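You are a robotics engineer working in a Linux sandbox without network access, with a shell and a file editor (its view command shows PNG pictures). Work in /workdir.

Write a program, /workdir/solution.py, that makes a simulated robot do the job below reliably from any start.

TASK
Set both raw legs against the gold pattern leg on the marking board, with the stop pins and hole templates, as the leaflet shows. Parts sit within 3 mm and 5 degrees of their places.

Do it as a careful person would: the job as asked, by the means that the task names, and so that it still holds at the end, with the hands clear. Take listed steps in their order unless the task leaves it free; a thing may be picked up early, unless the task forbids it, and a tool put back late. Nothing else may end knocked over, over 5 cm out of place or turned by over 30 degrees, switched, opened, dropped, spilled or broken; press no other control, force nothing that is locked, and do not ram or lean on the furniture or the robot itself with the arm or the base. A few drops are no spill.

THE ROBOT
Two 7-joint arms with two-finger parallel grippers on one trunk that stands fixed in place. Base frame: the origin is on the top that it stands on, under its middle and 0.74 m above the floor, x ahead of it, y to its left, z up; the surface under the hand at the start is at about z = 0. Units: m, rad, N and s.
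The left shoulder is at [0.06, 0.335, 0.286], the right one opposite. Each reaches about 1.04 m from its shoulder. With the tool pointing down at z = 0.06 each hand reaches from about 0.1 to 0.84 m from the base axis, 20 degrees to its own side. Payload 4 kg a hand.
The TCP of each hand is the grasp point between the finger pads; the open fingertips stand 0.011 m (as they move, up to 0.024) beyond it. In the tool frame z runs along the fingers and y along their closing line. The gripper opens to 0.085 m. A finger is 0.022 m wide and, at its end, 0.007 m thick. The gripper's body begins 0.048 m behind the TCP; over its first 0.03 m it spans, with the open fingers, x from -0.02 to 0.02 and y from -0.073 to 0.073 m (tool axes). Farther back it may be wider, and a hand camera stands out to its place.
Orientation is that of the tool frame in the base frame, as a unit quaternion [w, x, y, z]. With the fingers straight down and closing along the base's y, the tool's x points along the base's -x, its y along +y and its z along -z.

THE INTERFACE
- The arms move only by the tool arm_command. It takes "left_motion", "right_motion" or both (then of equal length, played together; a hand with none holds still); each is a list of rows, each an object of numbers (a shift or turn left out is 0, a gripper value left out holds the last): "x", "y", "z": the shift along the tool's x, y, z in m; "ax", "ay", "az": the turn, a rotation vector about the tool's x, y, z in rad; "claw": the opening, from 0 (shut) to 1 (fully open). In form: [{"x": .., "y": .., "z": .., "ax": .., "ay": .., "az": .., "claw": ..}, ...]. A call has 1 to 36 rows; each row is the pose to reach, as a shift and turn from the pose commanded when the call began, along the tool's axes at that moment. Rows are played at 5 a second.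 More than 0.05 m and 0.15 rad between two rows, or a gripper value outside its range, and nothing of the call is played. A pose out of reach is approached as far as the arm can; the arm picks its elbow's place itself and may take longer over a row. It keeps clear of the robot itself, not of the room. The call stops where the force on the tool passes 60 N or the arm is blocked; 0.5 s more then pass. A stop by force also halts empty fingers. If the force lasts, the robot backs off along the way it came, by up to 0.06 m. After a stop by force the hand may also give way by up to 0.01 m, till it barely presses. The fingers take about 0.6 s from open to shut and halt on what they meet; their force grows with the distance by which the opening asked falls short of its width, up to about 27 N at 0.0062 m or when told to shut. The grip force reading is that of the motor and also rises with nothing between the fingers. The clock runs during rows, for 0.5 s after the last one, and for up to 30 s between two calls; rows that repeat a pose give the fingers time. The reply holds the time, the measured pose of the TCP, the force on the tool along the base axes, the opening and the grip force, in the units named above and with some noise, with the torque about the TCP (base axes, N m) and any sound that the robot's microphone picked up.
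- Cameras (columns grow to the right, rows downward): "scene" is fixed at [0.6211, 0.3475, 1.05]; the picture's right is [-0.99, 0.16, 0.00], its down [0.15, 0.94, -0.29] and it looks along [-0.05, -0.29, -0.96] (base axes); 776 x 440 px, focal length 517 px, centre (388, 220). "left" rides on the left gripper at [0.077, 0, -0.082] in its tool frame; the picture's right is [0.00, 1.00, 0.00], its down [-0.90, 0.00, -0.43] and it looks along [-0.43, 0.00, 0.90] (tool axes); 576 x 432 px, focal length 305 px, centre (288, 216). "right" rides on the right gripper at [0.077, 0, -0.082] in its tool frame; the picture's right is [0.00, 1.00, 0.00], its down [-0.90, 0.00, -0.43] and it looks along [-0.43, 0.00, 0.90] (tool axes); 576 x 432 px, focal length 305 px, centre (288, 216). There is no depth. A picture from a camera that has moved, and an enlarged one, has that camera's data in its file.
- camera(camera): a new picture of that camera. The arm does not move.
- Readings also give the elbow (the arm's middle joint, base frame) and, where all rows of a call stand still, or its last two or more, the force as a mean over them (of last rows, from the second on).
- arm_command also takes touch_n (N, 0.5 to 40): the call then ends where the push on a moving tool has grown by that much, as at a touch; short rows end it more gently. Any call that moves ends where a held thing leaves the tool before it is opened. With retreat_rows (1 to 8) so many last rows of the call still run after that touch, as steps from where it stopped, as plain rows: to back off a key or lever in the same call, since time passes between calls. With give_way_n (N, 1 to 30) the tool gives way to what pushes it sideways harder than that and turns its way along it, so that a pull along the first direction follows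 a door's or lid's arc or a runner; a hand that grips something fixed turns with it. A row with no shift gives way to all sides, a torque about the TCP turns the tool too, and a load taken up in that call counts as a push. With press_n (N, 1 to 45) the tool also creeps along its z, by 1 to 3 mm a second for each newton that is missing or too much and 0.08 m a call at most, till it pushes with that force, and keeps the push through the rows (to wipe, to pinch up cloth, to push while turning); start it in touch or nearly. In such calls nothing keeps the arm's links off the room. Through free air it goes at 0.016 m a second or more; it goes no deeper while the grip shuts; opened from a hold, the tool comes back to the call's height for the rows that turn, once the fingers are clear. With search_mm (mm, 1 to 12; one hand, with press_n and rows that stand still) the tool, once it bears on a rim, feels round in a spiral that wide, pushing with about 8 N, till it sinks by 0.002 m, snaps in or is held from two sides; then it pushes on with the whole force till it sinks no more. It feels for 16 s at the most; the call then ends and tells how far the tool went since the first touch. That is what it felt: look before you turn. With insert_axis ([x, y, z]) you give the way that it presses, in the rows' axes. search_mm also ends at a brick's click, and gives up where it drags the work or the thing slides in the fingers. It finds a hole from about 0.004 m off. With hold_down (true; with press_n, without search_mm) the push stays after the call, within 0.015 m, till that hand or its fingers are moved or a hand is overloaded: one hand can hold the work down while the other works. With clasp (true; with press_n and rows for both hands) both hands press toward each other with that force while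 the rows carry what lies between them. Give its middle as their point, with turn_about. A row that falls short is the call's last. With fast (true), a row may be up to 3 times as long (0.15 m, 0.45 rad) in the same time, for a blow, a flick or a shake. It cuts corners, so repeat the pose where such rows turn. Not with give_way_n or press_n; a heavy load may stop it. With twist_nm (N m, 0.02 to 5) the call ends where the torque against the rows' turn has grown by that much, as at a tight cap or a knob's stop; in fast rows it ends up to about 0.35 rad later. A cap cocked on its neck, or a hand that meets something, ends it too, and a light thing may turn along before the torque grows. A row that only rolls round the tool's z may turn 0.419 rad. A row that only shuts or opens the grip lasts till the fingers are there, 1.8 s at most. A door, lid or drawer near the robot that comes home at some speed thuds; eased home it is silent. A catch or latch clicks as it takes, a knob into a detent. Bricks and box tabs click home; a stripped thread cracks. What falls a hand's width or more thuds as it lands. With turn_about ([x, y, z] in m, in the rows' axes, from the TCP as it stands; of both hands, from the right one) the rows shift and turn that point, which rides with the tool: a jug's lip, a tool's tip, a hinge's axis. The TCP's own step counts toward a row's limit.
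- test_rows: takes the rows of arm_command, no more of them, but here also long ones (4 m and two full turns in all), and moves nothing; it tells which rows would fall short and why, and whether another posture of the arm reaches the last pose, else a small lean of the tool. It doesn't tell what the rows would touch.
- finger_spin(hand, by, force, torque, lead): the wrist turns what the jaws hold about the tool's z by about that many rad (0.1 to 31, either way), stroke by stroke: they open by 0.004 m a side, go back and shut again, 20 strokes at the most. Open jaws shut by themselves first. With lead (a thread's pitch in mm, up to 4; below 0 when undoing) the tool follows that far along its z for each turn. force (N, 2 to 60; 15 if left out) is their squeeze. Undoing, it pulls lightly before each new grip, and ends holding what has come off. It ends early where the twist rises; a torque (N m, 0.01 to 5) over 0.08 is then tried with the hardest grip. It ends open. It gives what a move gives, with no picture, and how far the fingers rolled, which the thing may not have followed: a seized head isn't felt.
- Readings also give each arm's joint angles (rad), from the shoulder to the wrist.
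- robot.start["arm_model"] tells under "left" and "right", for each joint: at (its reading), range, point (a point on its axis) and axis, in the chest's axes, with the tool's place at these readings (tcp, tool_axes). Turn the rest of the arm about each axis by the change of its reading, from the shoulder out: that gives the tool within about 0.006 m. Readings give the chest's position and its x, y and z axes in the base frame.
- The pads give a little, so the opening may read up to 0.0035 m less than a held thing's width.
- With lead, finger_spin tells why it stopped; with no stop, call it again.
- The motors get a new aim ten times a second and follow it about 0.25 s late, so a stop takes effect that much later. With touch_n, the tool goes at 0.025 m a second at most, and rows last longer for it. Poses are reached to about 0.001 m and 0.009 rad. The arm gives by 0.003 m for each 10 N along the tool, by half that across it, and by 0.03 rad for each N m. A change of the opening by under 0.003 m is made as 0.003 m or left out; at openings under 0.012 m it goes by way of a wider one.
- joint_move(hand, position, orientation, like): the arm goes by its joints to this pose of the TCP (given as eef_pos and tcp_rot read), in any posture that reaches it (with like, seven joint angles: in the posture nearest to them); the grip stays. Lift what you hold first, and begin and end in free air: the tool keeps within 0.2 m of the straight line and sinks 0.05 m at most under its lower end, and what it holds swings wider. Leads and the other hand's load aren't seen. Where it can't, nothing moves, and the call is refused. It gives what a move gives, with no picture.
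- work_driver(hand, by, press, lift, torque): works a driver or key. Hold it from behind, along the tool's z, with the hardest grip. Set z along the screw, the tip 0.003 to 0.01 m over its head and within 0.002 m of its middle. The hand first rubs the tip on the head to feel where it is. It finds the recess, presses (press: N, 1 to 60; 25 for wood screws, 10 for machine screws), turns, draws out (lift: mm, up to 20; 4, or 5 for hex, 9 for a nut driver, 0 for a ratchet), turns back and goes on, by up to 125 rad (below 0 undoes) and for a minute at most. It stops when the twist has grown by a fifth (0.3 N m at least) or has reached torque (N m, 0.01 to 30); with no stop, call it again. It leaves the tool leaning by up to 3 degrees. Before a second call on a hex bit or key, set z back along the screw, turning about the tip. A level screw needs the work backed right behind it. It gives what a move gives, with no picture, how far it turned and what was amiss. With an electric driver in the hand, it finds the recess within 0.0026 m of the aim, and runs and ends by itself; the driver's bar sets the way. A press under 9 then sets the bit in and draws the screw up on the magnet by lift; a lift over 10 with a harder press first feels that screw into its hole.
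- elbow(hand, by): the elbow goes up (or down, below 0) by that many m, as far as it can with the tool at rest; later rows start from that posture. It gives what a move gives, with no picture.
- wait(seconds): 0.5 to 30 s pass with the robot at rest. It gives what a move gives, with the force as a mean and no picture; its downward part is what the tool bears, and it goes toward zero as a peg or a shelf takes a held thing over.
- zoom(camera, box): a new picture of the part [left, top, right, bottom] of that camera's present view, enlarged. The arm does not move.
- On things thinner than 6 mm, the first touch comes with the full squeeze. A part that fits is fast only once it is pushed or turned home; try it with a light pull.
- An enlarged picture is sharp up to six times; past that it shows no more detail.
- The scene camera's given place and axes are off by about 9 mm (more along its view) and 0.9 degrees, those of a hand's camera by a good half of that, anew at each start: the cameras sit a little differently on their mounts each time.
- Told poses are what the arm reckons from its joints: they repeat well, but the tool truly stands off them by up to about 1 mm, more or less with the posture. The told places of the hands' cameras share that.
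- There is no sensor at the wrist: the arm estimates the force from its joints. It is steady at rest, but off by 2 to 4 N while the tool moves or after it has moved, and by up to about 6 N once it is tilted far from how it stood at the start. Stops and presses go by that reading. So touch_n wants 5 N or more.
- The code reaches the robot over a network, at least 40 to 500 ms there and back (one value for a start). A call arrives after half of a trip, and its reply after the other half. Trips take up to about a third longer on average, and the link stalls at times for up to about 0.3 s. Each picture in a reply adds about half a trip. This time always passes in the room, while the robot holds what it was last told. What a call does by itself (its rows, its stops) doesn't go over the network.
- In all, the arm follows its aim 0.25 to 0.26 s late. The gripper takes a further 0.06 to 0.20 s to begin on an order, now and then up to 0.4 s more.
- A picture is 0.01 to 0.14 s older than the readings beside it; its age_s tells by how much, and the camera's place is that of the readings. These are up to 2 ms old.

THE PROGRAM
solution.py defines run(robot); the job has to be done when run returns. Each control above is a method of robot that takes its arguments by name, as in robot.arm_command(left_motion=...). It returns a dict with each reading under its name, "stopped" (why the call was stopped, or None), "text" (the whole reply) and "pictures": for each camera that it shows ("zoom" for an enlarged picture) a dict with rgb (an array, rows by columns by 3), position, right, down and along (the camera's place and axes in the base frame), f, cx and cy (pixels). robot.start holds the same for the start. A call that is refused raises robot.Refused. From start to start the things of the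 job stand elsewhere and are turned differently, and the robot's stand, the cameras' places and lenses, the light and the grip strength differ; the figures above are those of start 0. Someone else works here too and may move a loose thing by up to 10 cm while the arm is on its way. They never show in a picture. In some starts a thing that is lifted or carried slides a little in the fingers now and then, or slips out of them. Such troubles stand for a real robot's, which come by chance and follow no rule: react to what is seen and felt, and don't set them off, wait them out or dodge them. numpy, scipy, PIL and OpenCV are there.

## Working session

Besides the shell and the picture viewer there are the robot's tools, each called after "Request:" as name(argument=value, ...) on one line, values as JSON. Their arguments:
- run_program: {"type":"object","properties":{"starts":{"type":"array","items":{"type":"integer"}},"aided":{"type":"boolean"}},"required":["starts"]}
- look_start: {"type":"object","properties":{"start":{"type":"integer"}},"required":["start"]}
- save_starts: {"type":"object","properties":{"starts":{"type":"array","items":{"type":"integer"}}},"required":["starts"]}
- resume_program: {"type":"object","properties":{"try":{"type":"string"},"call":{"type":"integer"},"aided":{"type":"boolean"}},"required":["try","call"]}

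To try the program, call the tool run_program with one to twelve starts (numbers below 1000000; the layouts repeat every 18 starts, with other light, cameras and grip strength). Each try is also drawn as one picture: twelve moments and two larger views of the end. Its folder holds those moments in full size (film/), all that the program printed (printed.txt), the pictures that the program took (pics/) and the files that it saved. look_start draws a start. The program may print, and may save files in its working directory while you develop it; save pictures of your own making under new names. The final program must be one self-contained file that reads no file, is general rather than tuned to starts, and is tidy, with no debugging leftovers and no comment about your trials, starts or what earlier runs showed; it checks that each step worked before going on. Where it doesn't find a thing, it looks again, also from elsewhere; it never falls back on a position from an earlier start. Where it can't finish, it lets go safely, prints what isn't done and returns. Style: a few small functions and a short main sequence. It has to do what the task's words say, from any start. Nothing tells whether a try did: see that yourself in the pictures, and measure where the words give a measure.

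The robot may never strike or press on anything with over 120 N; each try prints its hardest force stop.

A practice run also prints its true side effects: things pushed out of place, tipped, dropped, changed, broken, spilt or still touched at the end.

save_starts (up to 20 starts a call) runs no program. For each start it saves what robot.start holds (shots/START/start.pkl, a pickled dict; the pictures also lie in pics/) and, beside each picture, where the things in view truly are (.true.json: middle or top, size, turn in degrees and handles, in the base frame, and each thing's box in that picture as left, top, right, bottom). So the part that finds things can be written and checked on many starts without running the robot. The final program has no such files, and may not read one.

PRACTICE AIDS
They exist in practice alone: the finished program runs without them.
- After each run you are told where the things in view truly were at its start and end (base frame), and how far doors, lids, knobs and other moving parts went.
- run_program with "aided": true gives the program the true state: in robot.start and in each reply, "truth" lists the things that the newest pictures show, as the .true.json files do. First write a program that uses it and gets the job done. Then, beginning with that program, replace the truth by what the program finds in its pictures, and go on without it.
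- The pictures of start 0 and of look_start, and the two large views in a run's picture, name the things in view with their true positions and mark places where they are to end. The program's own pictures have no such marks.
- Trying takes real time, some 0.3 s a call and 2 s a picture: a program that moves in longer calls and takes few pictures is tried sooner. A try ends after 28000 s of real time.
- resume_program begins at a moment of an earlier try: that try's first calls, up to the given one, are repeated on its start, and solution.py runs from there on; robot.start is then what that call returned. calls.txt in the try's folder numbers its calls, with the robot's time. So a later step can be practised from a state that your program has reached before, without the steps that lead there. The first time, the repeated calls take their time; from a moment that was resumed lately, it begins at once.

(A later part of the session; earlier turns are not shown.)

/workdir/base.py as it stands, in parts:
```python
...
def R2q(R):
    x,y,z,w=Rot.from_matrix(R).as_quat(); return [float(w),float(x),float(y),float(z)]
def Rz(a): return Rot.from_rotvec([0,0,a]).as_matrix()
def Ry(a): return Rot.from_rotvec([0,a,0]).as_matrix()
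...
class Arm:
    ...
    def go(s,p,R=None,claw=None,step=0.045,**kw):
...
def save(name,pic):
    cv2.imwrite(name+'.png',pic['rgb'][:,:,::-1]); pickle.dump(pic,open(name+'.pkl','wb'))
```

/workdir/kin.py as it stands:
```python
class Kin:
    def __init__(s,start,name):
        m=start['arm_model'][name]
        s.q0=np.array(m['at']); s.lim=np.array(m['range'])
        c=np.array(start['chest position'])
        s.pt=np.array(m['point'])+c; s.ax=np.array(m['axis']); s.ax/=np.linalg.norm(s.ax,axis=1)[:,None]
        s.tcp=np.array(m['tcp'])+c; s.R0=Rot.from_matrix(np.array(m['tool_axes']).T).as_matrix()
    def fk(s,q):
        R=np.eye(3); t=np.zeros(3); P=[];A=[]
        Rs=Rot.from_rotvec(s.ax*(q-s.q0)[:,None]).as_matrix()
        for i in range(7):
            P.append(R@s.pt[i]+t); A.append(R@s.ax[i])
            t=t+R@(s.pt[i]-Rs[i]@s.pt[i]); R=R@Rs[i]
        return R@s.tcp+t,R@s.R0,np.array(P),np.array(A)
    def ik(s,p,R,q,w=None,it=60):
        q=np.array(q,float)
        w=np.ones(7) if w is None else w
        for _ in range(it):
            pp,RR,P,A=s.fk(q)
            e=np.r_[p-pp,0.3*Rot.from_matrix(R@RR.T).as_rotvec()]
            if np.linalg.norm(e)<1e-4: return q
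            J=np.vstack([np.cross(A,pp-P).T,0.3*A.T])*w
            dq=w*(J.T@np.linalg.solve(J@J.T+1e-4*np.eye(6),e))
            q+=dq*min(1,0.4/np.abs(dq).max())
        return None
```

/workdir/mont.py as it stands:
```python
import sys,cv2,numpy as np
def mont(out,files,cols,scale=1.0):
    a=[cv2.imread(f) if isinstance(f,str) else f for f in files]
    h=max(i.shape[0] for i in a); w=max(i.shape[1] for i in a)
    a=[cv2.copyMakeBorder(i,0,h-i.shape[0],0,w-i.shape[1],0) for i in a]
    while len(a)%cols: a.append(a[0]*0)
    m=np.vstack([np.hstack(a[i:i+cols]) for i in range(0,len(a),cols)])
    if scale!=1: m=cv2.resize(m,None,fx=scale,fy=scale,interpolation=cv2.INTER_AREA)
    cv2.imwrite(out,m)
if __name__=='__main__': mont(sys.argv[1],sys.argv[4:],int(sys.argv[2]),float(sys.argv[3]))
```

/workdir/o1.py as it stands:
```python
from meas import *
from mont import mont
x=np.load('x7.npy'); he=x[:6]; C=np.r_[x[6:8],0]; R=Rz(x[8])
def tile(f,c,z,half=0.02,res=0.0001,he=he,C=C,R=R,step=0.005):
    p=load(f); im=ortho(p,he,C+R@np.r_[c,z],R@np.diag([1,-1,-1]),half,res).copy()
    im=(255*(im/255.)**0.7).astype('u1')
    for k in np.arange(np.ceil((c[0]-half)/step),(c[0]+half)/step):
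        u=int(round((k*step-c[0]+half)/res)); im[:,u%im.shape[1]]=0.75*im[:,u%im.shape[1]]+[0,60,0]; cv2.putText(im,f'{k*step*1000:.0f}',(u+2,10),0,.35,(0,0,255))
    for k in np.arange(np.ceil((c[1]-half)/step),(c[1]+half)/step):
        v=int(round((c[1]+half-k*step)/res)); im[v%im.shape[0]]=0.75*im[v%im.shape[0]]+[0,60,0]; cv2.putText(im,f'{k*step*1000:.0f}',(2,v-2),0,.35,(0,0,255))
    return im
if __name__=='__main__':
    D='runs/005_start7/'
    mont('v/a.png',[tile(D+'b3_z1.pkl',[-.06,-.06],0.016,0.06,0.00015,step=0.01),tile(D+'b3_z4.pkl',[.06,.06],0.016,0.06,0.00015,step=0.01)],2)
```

View /workdir/v/a.png

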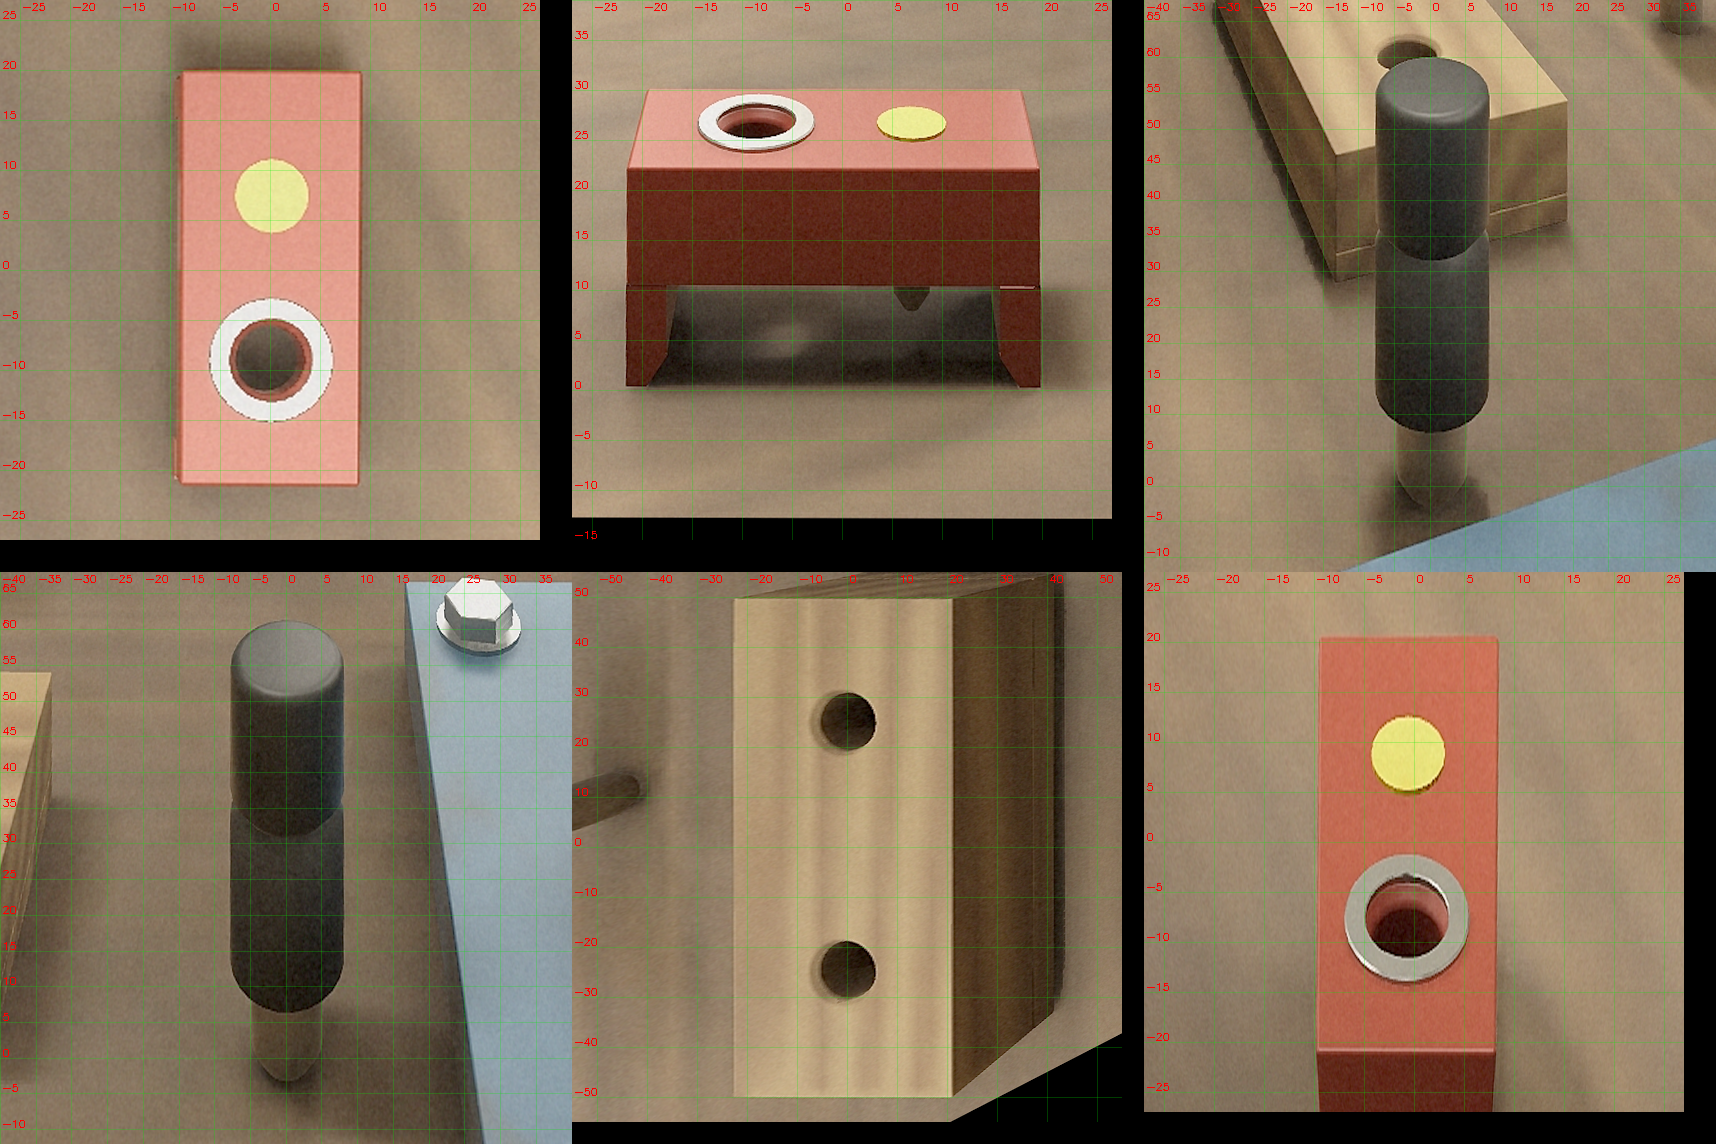

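```bash
cd /workdir
cat base.py kin.py > solution.py; cat >> solution.py <<'E'
CAMP=np.array([0.077,0,-0.082]); CAMA=np.array([-0.431,0,0.902])
OUT=np.diag([1.,-1,-1]); np.set_printoptions(precision=4,suppress=True,linewidth=160)
def proj(pic,X):
    d=np.array(X)-pic['position']; return np.array([pic['cx']+pic['f']*(d@pic['right'])/(d@pic['along']),pic['cy']+pic['f']*(d@pic['down'])/(d@pic['along'])])
def run(robot):
    arms={n:Arm(robot,n) for n in ('left','right')}; kins={n:Kin(robot.start,n) for n in arms}
    def jm(n,p,R):
        best=None; sg=1 if n=='right' else -1
        a=np.arctan2(p[1]+0.33*sg,p[0]-0.06)*sg
        for j7 in (-2,0,2):
            q=kins[n].ik(p,R,[a,.4,0,1.6,0,1.1,j7],w=np.array([1,1,.4,1,1,1,1]))
            if q is not None and (q>kins[n].lim[:,0]).all() and (q<kins[n].lim[:,1]).all():
                if best is None or abs(q[2])<abs(best[2]): best=q
        r=robot.joint_move(hand=n,position=[float(v) for v in p],orientation=R2q(R),like=[float(v) for v in best])
        arms[n].p=np.array(p); arms[n].R=R; rep(n,'jm',r)
    def rep(n,tag,r):
        print(tag,r['time'],r['stopped'],'p',r[n+'_eef_pos'],'F',r[n+'_force'],'M',r[n+'_moment'],'gap',r[n+'_finger_gap'],r[n+'_grasp_force'],'q',r[n+'_joint angles'],'el',r[n+'_elbow'],[l for l in r['text'].split('\n') if not l.startswith(('left','right','chest','time'))])
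        return r
    def shot(n,tag,zs=()):
        r=robot.camera(camera=n); pic=r['pictures'][n]; pic['tool']=(arms[n].p,arms[n].R); save(tag,pic)
        print(tag,[(t['name'],t['centre'],t['yaw'],t['tilt']) for t in r['truth']])
        for i,(X,sz) in enumerate(zs):
            u,v=proj(pic,X); h=max(36,sz/2*pic['f']/np.linalg.norm(np.array(X)-pic['position'])); w=h*4/3
            save(f'{tag}_z{i}',robot.zoom(camera=n,box=[int(max(0,u-w)),int(max(0,v-h)),int(min(576,u+w)),int(min(432,v+h))])['pictures']['zoom'])
    def P(x,y,z,yaw):
        T=np.eye(4); T[:3,:3]=Rz(np.radians(yaw)); T[:3,3]=x,y,z; return T
    B=P(0.2945,-0.0454,0.016,0)
    def job(n,tag,src,dst,g,gy,opening,lift,hover,via=None):
        A=arms[n]; G=P(*g,gy); G[:3,:3]=G[:3,:3]@OUT
        a=src@G; b=B@dst@G
        jm(n,np.r_[a[:2,3],0.33],a[:3,:3])
        rep(n,'down',A.go(a[:3,3]+[0,0,0.05],claw=opening)); shot(n,tag+'_pre',[(src[:3,3],0.14 if g[2]>.1 else 0.07)])
        rep(n,'down',A.go(a[:3,3],step=0.01))
        rep(n,'shut',A.go(a[:3,3],claw=0))
        rep(n,'lift',A.go(a[:3,3]+[0,0,lift],step=0.02)); shot(n,tag+'_up')
        if via is not None: rep(n,'via',A.go(np.r_[via[:2],a[2,3]+lift],Rz(np.radians(via[2]))@OUT,step=0.03))
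        rep(n,'carry',A.go(np.r_[b[:2,3],a[2,3]+lift],b[:3,:3],step=0.03))
        rep(n,'hover',A.go(b[:3,3]+[0,0,hover],step=0.01)); shot(n,tag+'_hov',[((B@dst)[:3,3]+[0,0,hover/2],0.15 if g[2]>.1 else 0.06)])
        r=rep(n,'place',A.go(b[:3,3]-[0,0,0.003],step=0.004,touch_n=8)); print('  goal',b[:3,3])
        A.p=np.array(r[n+'_eef_pos'])
        rep(n,'open',A.go(A.p,claw=opening))
        rep(n,'up',A.go(A.p+[0,0,0.04],step=0.01)); shot(n,tag+'_done',[((B@dst)[:3,3],0.15 if g[2]>.1 else 0.06)])
        rep(n,'up',A.go(np.r_[A.p[:2],0.33]))
    jm('left',np.array([0.35,0.5,0.35]),OUT)
    job('right','gold',P(.434,-.224,0,14),P(-.045,-.045,0,180),(-.04,-.04,0.175),0,0.6,0.06,0.02,via=(0.33,-0.16,97))
    jm('right',np.array([0.35,-0.5,0.35]),OUT)
    job('left','raw1',P(.397,.175,0,-163),P(-.045,.051,0,90),(-.034,-.04,0.175),180,0.5,0.22,0.03)
    job('left','raw2',P(.4,.337,0,89),P(.051,-.045,0,-90),(-.04,-.034,0.175),-90,0.5,0.22,0.03)
    jm('left',np.array([0.35,0.5,0.35]),OUT)
    job('right','pin1',P(.25,-.189,0,0),P(.0115,.08,-.014,0),(0,0,0.062),90,0.45,0.22,0.03)
    job('right','tpl1',P(.304,-.445,0,-24),P(.003,-.081,0.010,90),(0,0,0.028),180,0.75,0.22,0.02,via=(0.33,-0.3,-130))
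    jm('right',np.array([0.3,-0.25,0.35]),OUT)
    for k,cl in enumerate((1,0.2)):
        arms['right'].go(arms['right'].p,claw=cl); shot('right',f'own{k}')
    for k,yaw in enumerate((0,90)):
        jm('right',np.array([0.3,-0.25,0.35]),Rz(np.radians(yaw))@OUT)
        if k==0: jm('left',np.array([0.3,0.1,0.38]),Rz(np.radians(90))@Ry(1.1)@OUT)
        for j,cl in enumerate((1,0.2)):
            arms['right'].go(arms['right'].p,claw=cl); shot('left',f'hand{k}{j}',[(arms['right'].p+[0,0,0.09],0.28)])
E
```

```text
(no output)
```

Request:
run_program(starts=[7], aided=true)

```text
start 7: the program crashed; ended at 124 s after 76 calls; force stops 2, the hardest at 67 N; side effects: mk raw0 was dropped, not set down; mk raw1 was dropped, not set down; picture: runs/006_start7/film.png
truly, at the start (base frame, m): gold pattern leg middle [0.434, -0.224, 0.089], turned 14.0 degrees; raw leg middle [0.397, 0.175, 0.089], turned -163.0 degrees; stop pin middle [0.25, -0.189, 0.028], turned 111.0 degrees; hole template middle [0.139, -0.434, 0.011], turned 23.0 degrees; raw leg middle [0.4, 0.337, 0.089], turned 89.0 degrees; stop pin middle [0.154, -0.279, 0.028], turned -127.0 degrees; hole template middle [0.304, -0.445, 0.011], turned -24.0 degrees; leaflet middle [0.61, -0.033, 0.133], turned -90.0 degrees
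truly, at the end (base frame, m): gold pattern leg middle [0.25, -0.09, 0.105], turned -180.0 degrees; raw leg middle [0.366, 0.19, 0.048], turned -126.0 degrees; stop pin middle [0.307, 0.035, 0.03], turned 111.0 degrees; raw leg middle [0.531, -0.003, 0.048], turned 35.0 degrees; stop pin middle [0.154, -0.279, 0.028], turned -127.0 degrees; hole template middle [0.304, -0.445, 0.011], turned -24.0 degrees; leaflet middle [0.653, -0.023, 0.133], turned -90.0 degrees
in', [0.154, -0.279, 0.028], -127.0, 0), ('hole template', [0.304, -0.445, 0.011], -24.0, 0), ('pin block', [0.23, -0.28, 0.011], -90.0, 0), ('leaflet', [0.653, -0.023, 0.133], -90.0, 0)]
place 117.7 None p [0.3066, 0.0346, 0.064] F [1.6, -1.8, 6.7] M [-0.24, 0.29, -0.07] gap 0.016 43.8 q [0.901, 0.642, -0.105, 1.854, 0.105, 0.651, 0.504] el [0.2199, -0.1361, 0.6232] ['stops so far: 2, the hardest at 67 N']
  goal [0.306  0.0346 0.064 ]
open 119.5 None p [0.3065, 0.0345, 0.0639] F [1.1, -0.4, 0.8] M [-0.12, 0.23, -0.07] gap 0.0384 0.0 q [0.899, 0.642, -0.108, 1.852, 0.103, 0.653, 0.506] el [0.2211, -0.1361, 0.6229] ['stops so far: 2, the hardest at 67 N']
up 121.3 None p [0.3055, 0.0345, 0.1016] F [1.3, 0.0, -1.0] M [0.08, 0.01, 0.14] gap 0.0388 0.0 q [0.888, 0.572, -0.122, 1.824, 0.094, 0.752, 0.511] el [0.2069, -0.157, 0.6399] ['stops so far: 2, the hardest at 67 N']
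pin1_done [('gold pattern leg', [0.25, -0.09, 0.105], -180.0, 0), ('raw leg', [0.366, 0.19, 0.048], -126.0, 90), ('stop pin', [0.307, 0.035, 0.03], 111.0, 0), ('hole template', [0.139, -0.434, 0.011], 23.0, 0), ('raw leg', [0.531, -0.003, 0.048], 35.0, 90), ('stop pin', [0.154, -0.279, 0.028], -127.0, 0), ('hole template', [0.304, -0.445, 0.011], -24.0, 0), ('pin block', [0.23, -0.28, 0.011], -90.0, 0), ('leaflet', [0.653, -0.023, 0.133], -90.0, 0)]
up 123.7 None p [0.3054, 0.0344, 0.3276] F [0.9, 0.0, -0.9] M [0.04, 0.18, -0.23] gap 0.0388 0.2 q [0.852, 0.319, -0.173, 1.414, 0.052, 1.414, 0.548] el [0.15, -0.235, 0.6859] ['stops so far: 2, the hardest at 67 N']
Traceback (most recent call last):
  File "solution.py", line 106, in run
    job('right','tpl1',P(.304,-.445,0,-24),P(.003,-.081,0.010,90),(0,0,0.028),180,0.75,0.22,0.02,via=(0.33,-0.3,-130))
    ~~~^^^^^^^^^^^^^^^^^^^^^^^^^^^^^^^^^^^^^^^^^^^^^^^^^^^^^^^^^^^^^^^^^^^^^^^^^^^^^^^^^^^^^^^^^^^^^^^^^^^^^^^^^^^^^^^
  File "solution.py", line 86, in job
    jm(n,np.r_[a[:2,3],0.33],a[:3,:3])
    ~~^^^^^^^^^^^^^^^^^^^^^^^^^^^^^^^^
  File "solution.py", line 69, in jm
    r=robot.joint_move(hand=n,position=[float(v) for v in p],orientation=R2q(R),like=[float(v) for v in best])
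                                                                                                        ^^^^
TypeError: 'NoneType' object is not iterable
```

```bash
cd /workdir; grep -v "('gold\|('raw\|('stop" runs/006_start7/printed.txt | head -42 | cut -c1-330
```

```text
jm 6.3 None p [0.35, 0.4997, 0.35] F [1.4, -0.6, 0.1] M [0.25, 0.26, -0.02] gap 0.0852 0.0 q [-0.438, 0.058, 0.101, 1.66, -0.003, 1.424, 0.543] el [0.0798, 0.3459, 0.706] []
jm 14.2 None p [0.405, -0.2725, 0.3301] F [1.6, -0.3, 0.2] M [-0.04, 0.22, -0.25] gap 0.0852 0.1 q [0.171, 0.101, 0.01, 1.677, 0.0, 1.365, 0.084] el [0.1029, -0.3279, 0.7041] []
down 15.6 None p [0.4046, -0.2723, 0.2251] F [1.4, 0.0, 2.2] M [-0.1, 0.11, -0.21] gap 0.0512 0.0 q [0.166, 0.195, 0.003, 1.923, 0.0, 1.025, 0.082] el [0.1419, -0.3219, 0.6989] []
down 17.9 None p [0.405, -0.2725, 0.1746] F [0.0, -0.6, 1.0] M [-0.03, -0.16, -0.18] gap 0.0512 0.1 q [0.164, 0.274, 0.002, 2.016, 0.0, 0.855, 0.082] el [0.1729, -0.3171, 0.6912] []
shut 19.6 None p [0.405, -0.2726, 0.1748] F [0.2, -2.1, 1.2] M [0.19, -0.21, -0.14] gap 0.016 44.1 q [0.164, 0.274, 0.002, 2.016, 0.0, 0.855, 0.084] el [0.1729, -0.3171, 0.6912] []
lift 20.9 None p [0.4043, -0.273, 0.2352] F [-0.8, 1.4, -8.3] M [-0.48, -0.04, -0.09] gap 0.016 44.0 q [0.166, 0.185, 0.002, 1.901, 0.005, 1.063, 0.077] el [0.1371, -0.3229, 0.6991] []
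via 24.1 None p [0.33, -0.1604, 0.2351] F [2.2, -1.4, -6.7] M [-0.05, 0.2, 0.03] gap 0.016 44.1 q [0.281, 0.126, -0.305, 1.983, 0.042, 1.038, 1.082] el [0.11, -0.321, 0.704] []
carry 27.1 None p [0.2892, -0.0503, 0.2351] F [1.3, 0.1, -7.4] M [0.19, 0.01, -0.29] gap 0.016 44.0 q [0.38, 0.262, -0.614, 1.857, 0.166, 1.073, 2.084] el [0.16, -0.297, 0.6931] []
hover 28.5 None p [0.2897, -0.05, 0.211] F [0.6, 0.3, -7.4] M [0.15, -0.14, -0.1] gap 0.016 43.9 q [0.401, 0.3, -0.604, 1.901, 0.201, 1.002, 2.047] el [0.1742, -0.289, 0.689] []
place 31.0 stopped in row 7 (right hand): the force on the tool changed by as much as was asked; the commanded pose now lies on the row's line, as far along as the tool got p [0.2904, -0.0498, 0.1907] F [1.4, -0.8, -4.5] M [-0.01, 0.01, -0.11] gap 0.016 43.9 q [0.417, 0.337, -0.593, 1.932, 0.229, 0.946, 2.021] el [0.1871, -0.281
  goal [ 0.2895 -0.0504  0.191 ]
open 32.4 None p [0.2904, -0.0498, 0.1906] F [0.5, 0.9, -0.4] M [-0.16, -0.07, -0.05] gap 0.0516 0.3 q [0.417, 0.337, -0.595, 1.932, 0.229, 0.946, 2.021] el [0.1871, -0.281, 0.684] []
up 34.0 None p [0.2901, -0.0494, 0.2309] F [0.4, 0.8, 0.3] M [-0.25, -0.02, -0.15] gap 0.0516 0.0 q [0.386, 0.278, -0.62, 1.855, 0.182, 1.07, 2.066] el [0.1661, -0.2943, 0.6921] []
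up 35.7 None p [0.2909, -0.0496, 0.3294] F [0.2, -0.4, -0.1] M [-0.03, -0.05, -0.16] gap 0.0516 0.0 q [0.346, 0.183, -0.641, 1.623, 0.11, 1.377, 2.143] el [0.131, -0.312, 0.7] []
jm 41.1 None p [0.3499, -0.4998, 0.35] F [1.1, 2.2, 1.6] M [-0.37, 0.26, -0.07] gap 0.0516 0.1 q [-0.436, 0.059, 0.106, 1.658, -0.009, 1.428, 0.545] el [0.0809, -0.3461, 0.7058] []
jm 45.1 None p [0.418, 0.2232, 0.3294] F [0.7, -1.0, 1.4] M [0.37, 0.25, 0.07] gap 0.0852 0.1 q [0.278, 0.157, -0.014, 1.614, 0.005, 1.372, -0.585] el [0.1252, 0.317, 0.7009] []
down 46.5 None p [0.4178, 0.223, 0.2249] F [1.3, 0.2, -0.3] M [-0.05, 0.08, 0.01] gap 0.0424 0.1 q [0.276, 0.248, -0.017, 1.855, 0.009, 1.04, -0.595] el [0.1601, 0.3071, 0.694] []
down 48.9 None p [0.4172, 0.2229, 0.1745] F [0.8, 1.5, 0.4] M [-0.22, 0.26, 0.03] gap 0.0424 0.1 q [0.278, 0.319, -0.016, 1.946, 0.01, 0.878, -0.599] el [0.188, 0.2988, 0.6849] []
shut 50.1 None p [0.4172, 0.2232, 0.1745] F [1.0, 2.6, 0.2] M [-0.11, 0.12, 0.07] gap 0.016 44.0 q [0.278, 0.319, -0.016, 1.946, 0.01, 0.876, -0.599] el [0.188, 0.2988, 0.6849] []
lift 53.1 None p [0.4182, 0.2235, 0.3954] F [1.7, -1.7, -7.9] M [0.44, 0.36, -0.14] gap 0.016 43.8 q [0.276, 0.141, -0.016, 1.421, 0.007, 1.58, -0.588] el [0.1191, 0.319, 0.702] []
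carry 56.9 None p [0.2897, -0.0281, 0.395] F [0.5, -1.0, -5.9] M [0.18, 0.01, -0.07] gap 0.016 43.2 q [0.703, 0.298, -0.428, 1.25, 0.119, 1.618, 0.466] el [0.156, 0.2561, 0.6891] []
hover 60.0 stopped in row 13 (left hand): the force on the tool passed its limit at 67 N (the readings are from after the stop); the commanded pose is now the measured one p [0.2905, -0.0301, 0.3233] F [-0.4, -1.1, -5.0] M [0.13, -0.01, -0.14] gap 0.016 43.7 q [0.679, 0.297, -0.431, 1.484, 0.12, 1.361, 0.457] el [0.1569, 0.259, 
place 61.5 stopped in row 3 (left hand): the force on the tool changed by as much as was asked; the commanded pose now lies on the row's line, as far along as the tool got p [0.2904, -0.0301, 0.3233] F [-0.7, -0.7, -4.7] M [0.18, 0.03, -0.2] gap 0.016 44.1 q [0.679, 0.297, -0.431, 1.484, 0.122, 1.36, 0.457] el [0.1569, 0.259, 0.
  goal [ 0.2895 -0.0284  0.191 ]
open 63.1 None p [0.2904, -0.0301, 0.3233] F [-0.4, -1.3, 0.8] M [0.24, -0.01, -0.18] gap 0.0424 0.0 q [0.679, 0.297, -0.431, 1.484, 0.122, 1.36, 0.457] el [0.1569, 0.259, 0.6891] ['stops so far: 1, the hardest at 67 N']
up 64.7 None p [0.29, -0.029, 0.3634] F [0.6, -1.3, 0.5] M [0.32, 0.1, -0.1] gap 0.0424 0.2 q [0.681, 0.281, -0.433, 1.375, 0.113, 1.482, 0.468] el [0.1518, 0.2629, 0.691] ['stops so far: 1, the hardest at 67 N']
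up 66.0 None p [0.2899, -0.0299, 0.3303] F [0.0, -1.8, 0.3] M [0.28, -0.06, 0.0] gap 0.0424 0.0 q [0.681, 0.298, -0.433, 1.459, 0.12, 1.389, 0.457] el [0.158, 0.2591, 0.6891] ['stops so far: 1, the hardest at 67 N']
jm 68.5 None p [0.4337, 0.2966, 0.3303] F [-0.7, 0.6, 1.8] M [-0.16, -0.03, 0.0] gap 0.0424 0.1 q [0.131, 0.157, 0.054, 1.611, -0.009, 1.372, -0.063] el [0.1259, 0.3272, 0.7011] ['stops so far: 1, the hardest at 67 N']
down 69.9 None p [0.4331, 0.2963, 0.225] F [0.3, 0.6, 0.9] M [0.06, 0.12, -0.03] gap 0.0424 0.0 q [0.126, 0.248, 0.047, 1.855, -0.012, 1.038, -0.058] el [0.163, 0.322, 0.694] ['stops so far: 1, the hardest at 67 N']
down 72.0 None p [0.4326, 0.2967, 0.1746] F [0.0, -0.2, 1.6] M [0.14, -0.02, 0.06] gap 0.0424 0.1 q [0.084, 0.319, -0.003, 1.946, 0.003, 0.876, -0.075] el [0.1919, 0.3239, 0.6849] ['stops so far: 1, the hardest at 67 N']
shut 73.6 None p [0.4333, 0.2966, 0.1747] F [-0.5, 0.8, 1.4] M [-0.01, -0.01, -0.03] gap 0.016 43.7 q [0.082, 0.319, -0.003, 1.944, 0.002, 0.876, -0.073] el [0.1919, 0.3239, 0.6849] ['stops so far: 1, the hardest at 67 N']
lift 76.8 None p [0.4334, 0.2959, 0.3946] F [0.6, -1.7, -7.2] M [0.07, 0.12, -0.23] gap 0.016 43.5 q [0.086, 0.141, 0.0, 1.422, -0.002, 1.573, -0.072] el [0.1201, 0.33, 0.7019] ['stops so far: 1, the hardest at 67 N']
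carry 82.4 None p [0.3116, -0.0502, 0.3949] F [0.4, -0.4, -7.8] M [0.25, 0.23, -0.11] gap 0.016 43.8 q [0.581, 0.419, -0.688, 1.138, 0.262, 1.669, 1.944] el [0.2043, 0.2438, 0.6719] ['stops so far: 1, the hardest at 67 N']
hover 85.2 stopped in row 12 (left hand): the force on the tool passed its limit at 60 N (the readings are from after the stop); the commanded pose is now the measured one p [0.3162, -0.0506, 0.3229] F [0.5, -0.9, -5.8] M [0.32, 0.24, -0.09] gap 0.016 44.5 q [0.555, 0.433, -0.679, 1.354, 0.286, 1.442, 1.911] el [0.2102, 0.2449, 
place 86.7 stopped in row 3 (left hand): the force on the tool changed by as much as was asked; the commanded pose now lies on the row's line, as far along as the tool got p [0.3162, -0.0505, 0.3229] F [0.7, -1.5, -5.7] M [0.29, 0.13, -0.02] gap 0.016 43.5 q [0.557, 0.435, -0.679, 1.349, 0.286, 1.449, 1.911] el [0.2111, 0.244, 0
  goal [ 0.3115 -0.0504  0.191 ]
open 87.9 None p [0.3161, -0.0504, 0.323] F [0.1, -1.5, -0.7] M [0.21, 0.03, -0.07] gap 0.0424 0.1 q [0.552, 0.426, -0.681, 1.363, 0.286, 1.431, 1.911] el [0.2079, 0.2471, 0.671] ['stops so far: 2, the hardest at 67 N']
up 89.5 None p [0.3153, -0.0506, 0.363] F [-0.5, -0.5, 0.8] M [0.21, -0.15, -0.15] gap 0.0424 0.0 q [0.564, 0.414, -0.688, 1.25, 0.278, 1.552, 1.927] el [0.203, 0.247, 0.6728] ['stops so far: 2, the hardest at 67 N']
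up 90.8 None p [0.3155, -0.05, 0.3296] F [0.4, -1.1, -0.9] M [0.21, -0.03, 0.05] gap 0.0424 0.1 q [0.552, 0.422, -0.684, 1.347, 0.284, 1.45, 1.913] el [0.207, 0.2472, 0.6711] ['stops so far: 2, the hardest at 67 N']
jm 95.6 None p [0.3498, 0.5002, 0.3496] F [1.7, -0.5, 0.5] M [0.21, 0.19, 0.11] gap 0.0424 0.0 q [-0.45, 0.058, 0.089, 1.662, -0.005, 1.422, 0.541] el [0.0799, 0.346, 0.706] ['stops so far: 2, the hardest at 67 N']
jm 99.1 None p [0.2493, -0.1883, 0.3294] F [1.5, 0.7, 0.0] M [-0.26, 0.24, -0.03] gap 0.0516 0.0 q [0.644, -0.171, 0.002, 1.939, 0.005, 1.375, 0.929] el [0.0059, -0.3769, 0.7012] ['stops so far: 2, the hardest at 67 N']
down 100.9 None p [0.2496, -0.1897, 0.1122] F [0.6, 0.9, 1.6] M [-0.23, 0.18, -0.17] gap 0.0384 0.1 q [0.62, 0.206, -0.01, 2.436, 0.002, 0.501, 0.941] el [0.1331, -0.284, 0.698] ['stops so far: 2, the hardest at 67 N']
```

View /workdir/runs/006_start7/film.png

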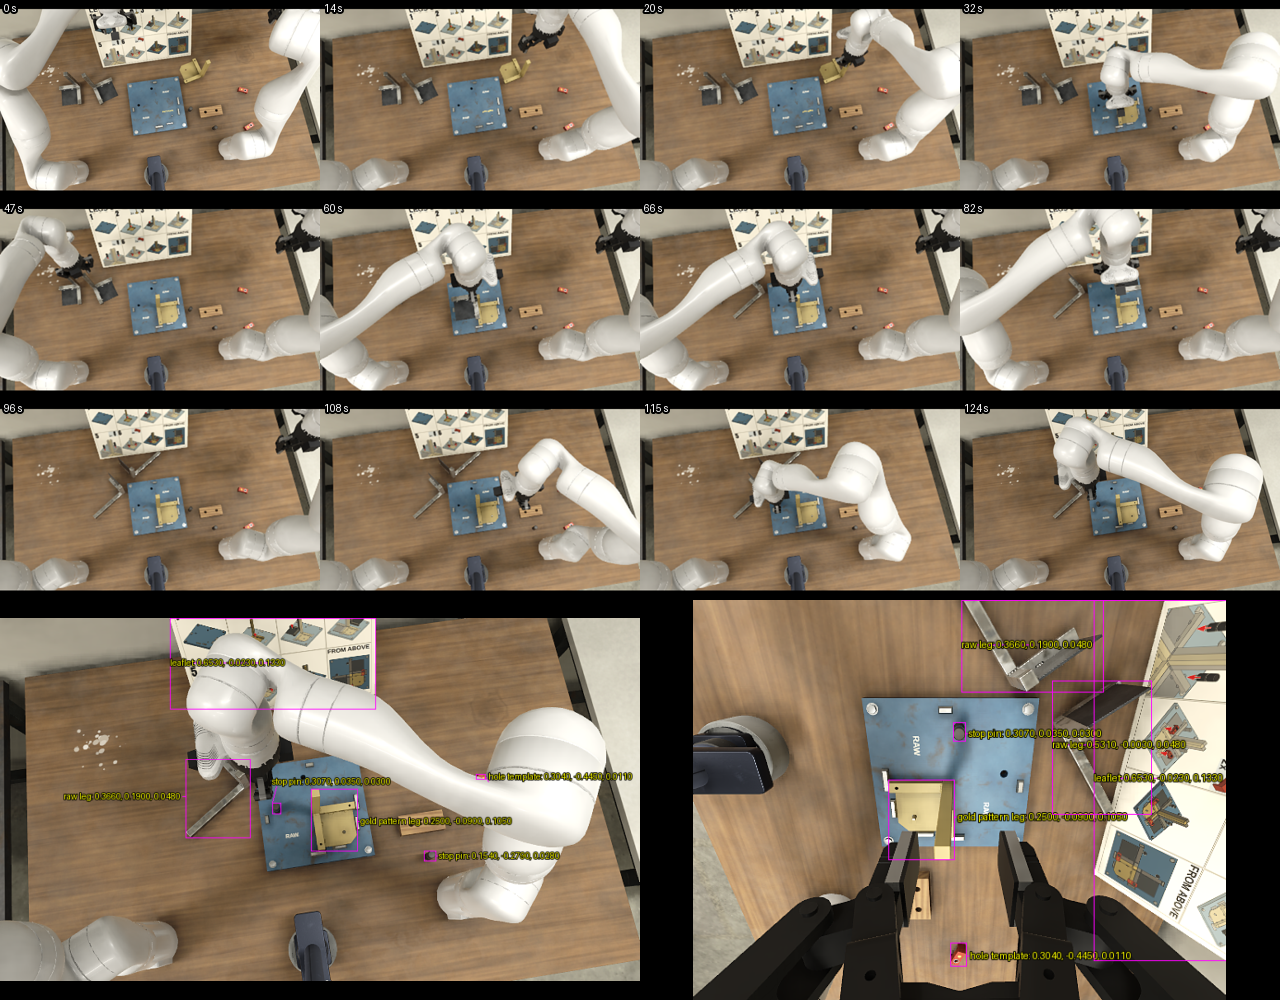

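```bash
cd /workdir/runs/006_start7; grep "^gold_\|^raw._" printed.txt | sed "s/('stop pin[^)]*),* *//g; s/('hole[^)]*),* *//g; s/('pin b[^)]*),* *//g; s/('leaf[^)]*),* *//g" | cut -c1-250; python3 ../../mont.py ../../v/a.png 3 1 gold_up.png gold_hov.png gold_hov_z0.png raw1_up.png raw1_hov.png raw2_hov.png
```

```text
gold_pre [('gold pattern leg', [0.434, -0.224, 0.089], 14.0, 0), ('raw leg', [0.397, 0.175, 0.089], -163.0, 0), ('raw leg', [0.4, 0.337, 0.089], 89.0, 0), ]
gold_up [('gold pattern leg', [0.433, -0.225, 0.149], 14.0, 1), ('raw leg', [0.397, 0.175, 0.089], -163.0, 0), ('raw leg', [0.4, 0.337, 0.089], 89.0, 0), ]
gold_hov [('gold pattern leg', [0.25, -0.09, 0.125], -180.0, 0), ('raw leg', [0.397, 0.175, 0.089], -163.0, 0), ('raw leg', [0.4, 0.337, 0.089], 89.0, 0), ]
gold_done [('gold pattern leg', [0.25, -0.09, 0.105], -180.0, 0), ('raw leg', [0.397, 0.175, 0.089], -163.0, 0), ('raw leg', [0.4, 0.337, 0.089], 89.0, 0), ]
raw1_pre [('gold pattern leg', [0.25, -0.09, 0.105], -180.0, 0), ('raw leg', [0.397, 0.175, 0.089], -163.0, 0), ('raw leg', [0.4, 0.337, 0.089], 89.0, 0), ]
raw1_up [('gold pattern leg', [0.25, -0.09, 0.105], -180.0, 0), ('raw leg', [0.398, 0.176, 0.309], -163.0, 1), ('raw leg', [0.4, 0.337, 0.089], 89.0, 0), ]
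raw1_hov [('gold pattern leg', [0.25, -0.09, 0.105], -180.0, 0), ('raw leg', [0.251, 0.006, 0.281], 90.0, 3), ('raw leg', [0.4, 0.337, 0.089], 89.0, 0), ]
raw1_done [('gold pattern leg', [0.25, -0.09, 0.105], -180.0, 0), ('raw leg', [0.366, 0.19, 0.048], -126.0, 90), ('raw leg', [0.4, 0.337, 0.089], 89.0, 0), ]
raw2_pre [('gold pattern leg', [0.25, -0.09, 0.105], -180.0, 0), ('raw leg', [0.366, 0.19, 0.048], -126.0, 90), ('raw leg', [0.4, 0.337, 0.089], 89.0, 0), ]
raw2_up [('gold pattern leg', [0.25, -0.09, 0.105], -180.0, 0), ('raw leg', [0.366, 0.19, 0.048], -126.0, 90), ('raw leg', [0.402, 0.336, 0.308], 89.0, 1), ]
raw2_hov [('gold pattern leg', [0.25, -0.09, 0.105], -180.0, 0), ('raw leg', [0.366, 0.19, 0.048], -126.0, 90), ('raw leg', [0.352, -0.09, 0.277], -90.0, 6), ]
raw2_done [('gold pattern leg', [0.25, -0.09, 0.105], -180.0, 0), ('raw leg', [0.366, 0.19, 0.048], -126.0, 90), ('raw leg', [0.531, -0.003, 0.048], 35.0, 90), ]
```

View /workdir/v/a.png

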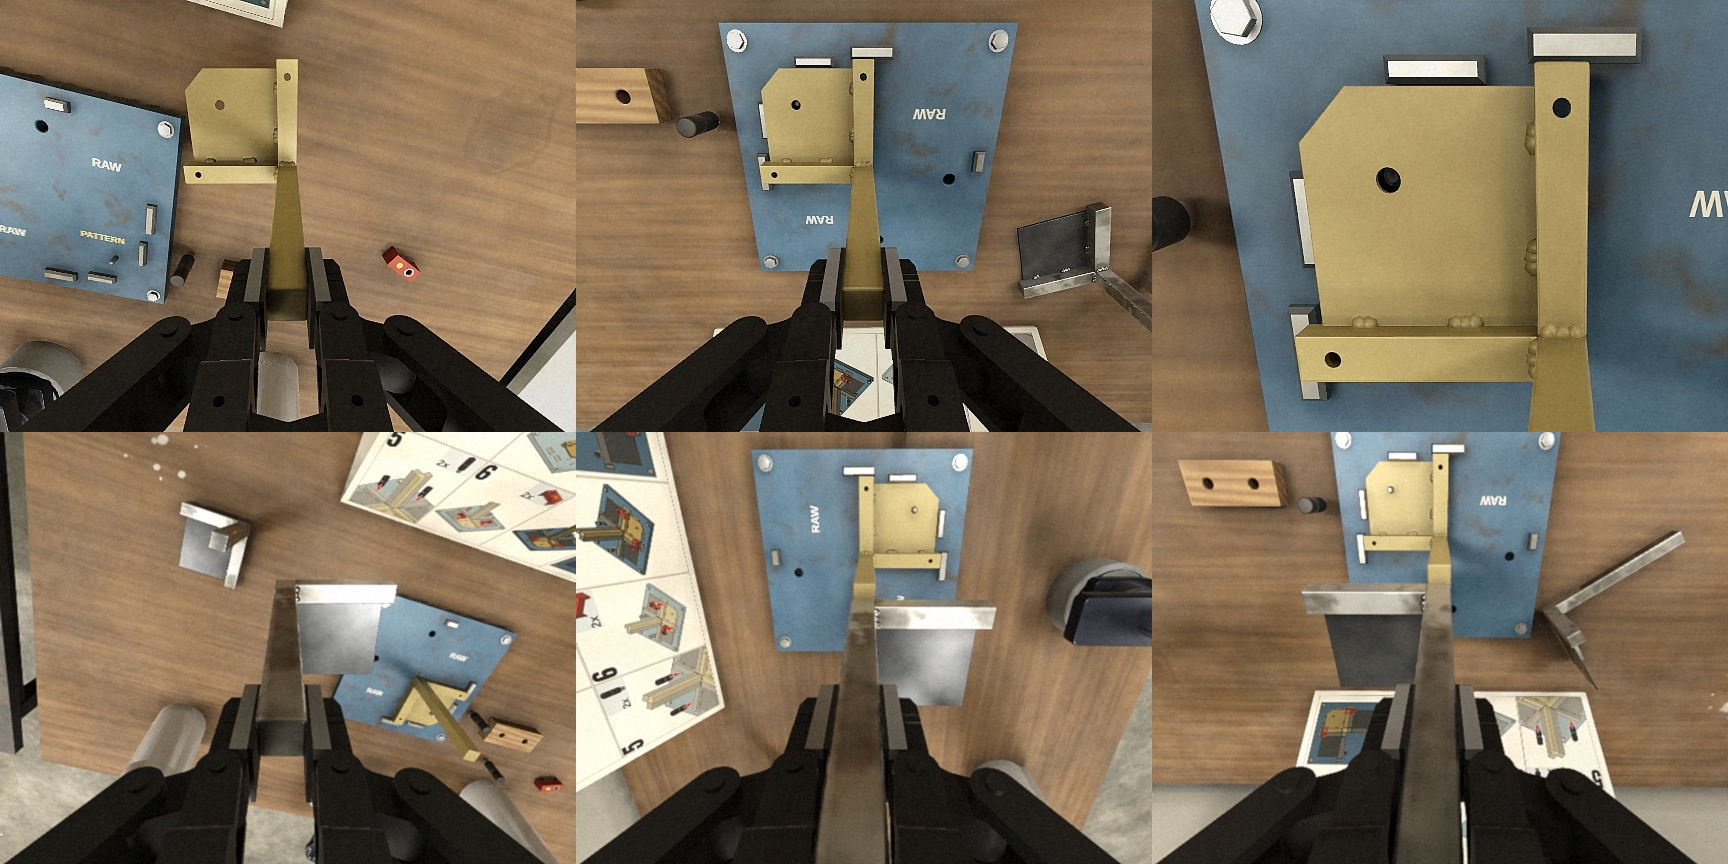

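```bash
cd /workdir
python3 - <<'E'
s=open('solution.py').read()
i=s.index("    jm('left',np.array([0.35,0.5,0.35]),OUT)\n    job")
s=s[:i]+'''    jm('left',np.array([0.35,0.5,0.35]),OUT)
    A=arms['right']
    jm('right',np.array([0.42,-0.38,0.3]),OUT)
    A.go([0.42,-0.38,0.05])
    for cl in (1,0.7,0.5,0.19):
        rep('right','pre',A.go([0.42,-0.38,0.035],claw=cl))
        r=rep('right','touch',A.go([0.42,-0.38,0.005],step=0.002,touch_n=6)); A.p=np.array(r['right_eef_pos'])
        A.go([0.42,-0.38,0.035])
    A.go([0.42,-0.38,0.33])
    for k,cl in enumerate((1,0.6,0.2)):
        A.go(A.p,claw=cl); shot('right',f'own{k}')
    for k,yaw in enumerate((0,90)):
        jm('right',np.array([0.35,-0.25,0.3]),Rz(np.radians(yaw))@OUT)
        if k==0: jm('left',np.array([0.35,0.15,0.4]),Rz(np.radians(-90))@Ry(-np.pi/2-0.44)@OUT)
        for j,cl in enumerate((1,0.2)):
            A.go(A.p,claw=cl); shot('left',f'hand{k}{j}',[(A.p+[0,0,0.14],0.38)])
'''
open('solution.py','w').write(s)
E
```

```text
(no output)
```

Request:
run_program(starts=[7], aided=true)

```text
start 7: the program crashed; ended at 45 s after 24 calls; force stops 0; side effects: none; picture: runs/007_start7/film.png
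truly, at the start (base frame, m): gold pattern leg middle [0.434, -0.224, 0.089], turned 14.0 degrees; raw leg middle [0.397, 0.175, 0.089], turned -163.0 degrees; stop pin middle [0.25, -0.189, 0.028], turned 111.0 degrees; hole template middle [0.139, -0.434, 0.011], turned 23.0 degrees; raw leg middle [0.4, 0.337, 0.089], turned 89.0 degrees; stop pin middle [0.154, -0.279, 0.028], turned -127.0 degrees; hole template middle [0.304, -0.445, 0.011], turned -24.0 degrees; leaflet middle [0.61, -0.033, 0.133], turned -90.0 degrees
truly, at the end (base frame, m): gold pattern leg middle [0.434, -0.224, 0.089], turned 14.0 degrees; raw leg middle [0.397, 0.175, 0.089], turned -163.0 degrees; stop pin middle [0.25, -0.189, 0.028], turned 111.0 degrees; hole template middle [0.139, -0.434, 0.011], turned 23.0 degrees; raw leg middle [0.4, 0.337, 0.089], turned 89.0 degrees; stop pin middle [0.154, -0.279, 0.028], turned -127.0 degrees; hole template middle [0.304, -0.445, 0.011], turned -24.0 degrees; pin block middle [0.23, -0.28, 0.011], turned -90.0 degrees; leaflet middle [0.61, -0.033, 0.133], turned -90.0 degrees
p 0.0164 0.3 q [-0.145, 0.63, -0.009, 2.135, 0.017, 0.379, 0.12] el [0.3039, -0.3709, 0.6259] ["stopped in row 7 (right hand): the force on the tool changed by as much as was asked; the commanded pose now lies on the row's line, as far along as the tool got"]
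own0 [('gold pattern leg', [0.434, -0.224, 0.089], 14.0, 0), ('raw leg', [0.397, 0.175, 0.089], -163.0, 0), ('stop pin', [0.25, -0.189, 0.028], 111.0, 0), ('hole template', [0.139, -0.434, 0.011], 23.0, 0), ('raw leg', [0.4, 0.337, 0.089], 89.0, 0), ('stop pin', [0.154, -0.279, 0.028], -127.0, 0), ('hole template', [0.304, -0.445, 0.011], -24.0, 0), ('pin block', [0.23, -0.28, 0.011], -90.0, 0)]
own1 [('gold pattern leg', [0.434, -0.224, 0.089], 14.0, 0), ('raw leg', [0.397, 0.175, 0.089], -163.0, 0), ('stop pin', [0.25, -0.189, 0.028], 111.0, 0), ('hole template', [0.139, -0.434, 0.011], 23.0, 0), ('raw leg', [0.4, 0.337, 0.089], 89.0, 0), ('stop pin', [0.154, -0.279, 0.028], -127.0, 0), ('hole template', [0.304, -0.445, 0.011], -24.0, 0), ('pin block', [0.23, -0.28, 0.011], -90.0, 0)]
own2 [('gold pattern leg', [0.434, -0.224, 0.089], 14.0, 0), ('raw leg', [0.397, 0.175, 0.089], -163.0, 0), ('stop pin', [0.25, -0.189, 0.028], 111.0, 0), ('hole template', [0.139, -0.434, 0.011], 23.0, 0), ('raw leg', [0.4, 0.337, 0.089], 89.0, 0), ('stop pin', [0.154, -0.279, 0.028], -127.0, 0), ('hole template', [0.304, -0.445, 0.011], -24.0, 0), ('pin block', [0.23, -0.28, 0.011], -90.0, 0)]
jm 45.0 None p [0.3501, -0.2499, 0.2998] F [0.6, 0.6, 0.5] M [-0.13, 0.09, -0.16] gap 0.0172 0.1 q [0.079, 0.01, -0.19, 1.874, 0.005, 1.257, -0.272] el [0.0639, -0.3348, 0.7072] []
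Traceback (most recent call last):
  File "solution.py", line 112, in run
    if k==0: jm('left',np.array([0.35,0.15,0.4]),Rz(np.radians(-90))@Ry(-np.pi/2-0.44)@OUT)
             ~~^^^^^^^^^^^^^^^^^^^^^^^^^^^^^^^^^^^^^^^^^^^^^^^^^^^^^^^^^^^^^^^^^^^^^^^^^^^^
  File "solution.py", line 69, in jm
    r=robot.joint_move(hand=n,position=[float(v) for v in p],orientation=R2q(R),like=[float(v) for v in best])
Refused: it found no way there; nothing moved
```

```bash
cd /workdir; grep "^touch\|^pre" runs/007_start7/printed.txt | cut -c1-260 | sed 's/stopped in row.*got//'; python3 - <<'E'
s=open('solution.py').read()
i=s.index("    jm('right',np.array([0.42,-0.38,0.3]),OUT)")
s=s[:i]+'''    H=np.array([[0,0,1.],[1,0,0],[0,1,0]]).T
    jm('right',np.array([0.32,0.08,0.3]),H)
    jm('left',np.array([0.32,0.13,0.55]),Rz(np.radians(-90))@Ry(-0.44)@OUT)
    for k,yaw in enumerate((0,90)):
        A.go(A.p,H@Rz(np.radians(yaw)))
        for j,cl in enumerate((1,0.2)):
            A.go(A.p,claw=cl); shot('left',f'hand{k}{j}')
'''
open('solution.py','w').write(s)
E
```

```text
pre 17.4 None p [0.4195, -0.3799, 0.0346] F [0.4, 0.1, 1.7] M [-0.12, 0.07, -0.13] gap 0.0852 0.0 q [-0.143, 0.604, -0.005, 2.128, 0.017, 0.415, 0.12] el [0.296, -0.3689, 0.6321] []
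touch 21.0  p [0.4204, -0.3802, 0.0108] F [-0.1, 0.7, 2.0] M [-0.11, -0.14, -0.14] gap 0.0852 0.3 
pre 23.4 None p [0.4195, -0.38, 0.0348] F [0.6, 2.0, -0.2] M [-0.25, 0.1, -0.04] gap 0.0604 0.0 q [-0.147, 0.602, -0.009, 2.129, 0.017, 0.412, 0.122] el [0.2952, -0.37, 0.633] []
touch 26.1  p [0.4198, -0.3804, 0.0189] F [0.0, 0.4, 2.3] M [-0.1, -0.18, -0.08] gap 0.0604 0.1 q 
pre 28.4 None p [0.4198, -0.3794, 0.035] F [1.1, 0.5, 0.0] M [0.04, 0.16, -0.19] gap 0.0424 0.0 q [-0.145, 0.602, -0.009, 2.129, 0.016, 0.412, 0.12] el [0.2951, -0.37, 0.6328] []
touch 30.7  p [0.4202, -0.3795, 0.022] F [0.6, 0.7, 1.3] M [0.0, 0.1, -0.08] gap 0.0424 0.2 q [-0.1
pre 33.0 None p [0.4194, -0.3794, 0.0352] F [0.9, 0.5, 0.6] M [-0.16, 0.15, -0.14] gap 0.0164 0.0 q [-0.145, 0.6, -0.009, 2.131, 0.017, 0.412, 0.12] el [0.295, -0.3701, 0.6331] []
touch 35.1  p [0.4199, -0.3796, 0.0242] F [0.3, -0.4, 2.0] M [0.04, 0.08, -0.13] gap 0.0164 0.3 q [
```

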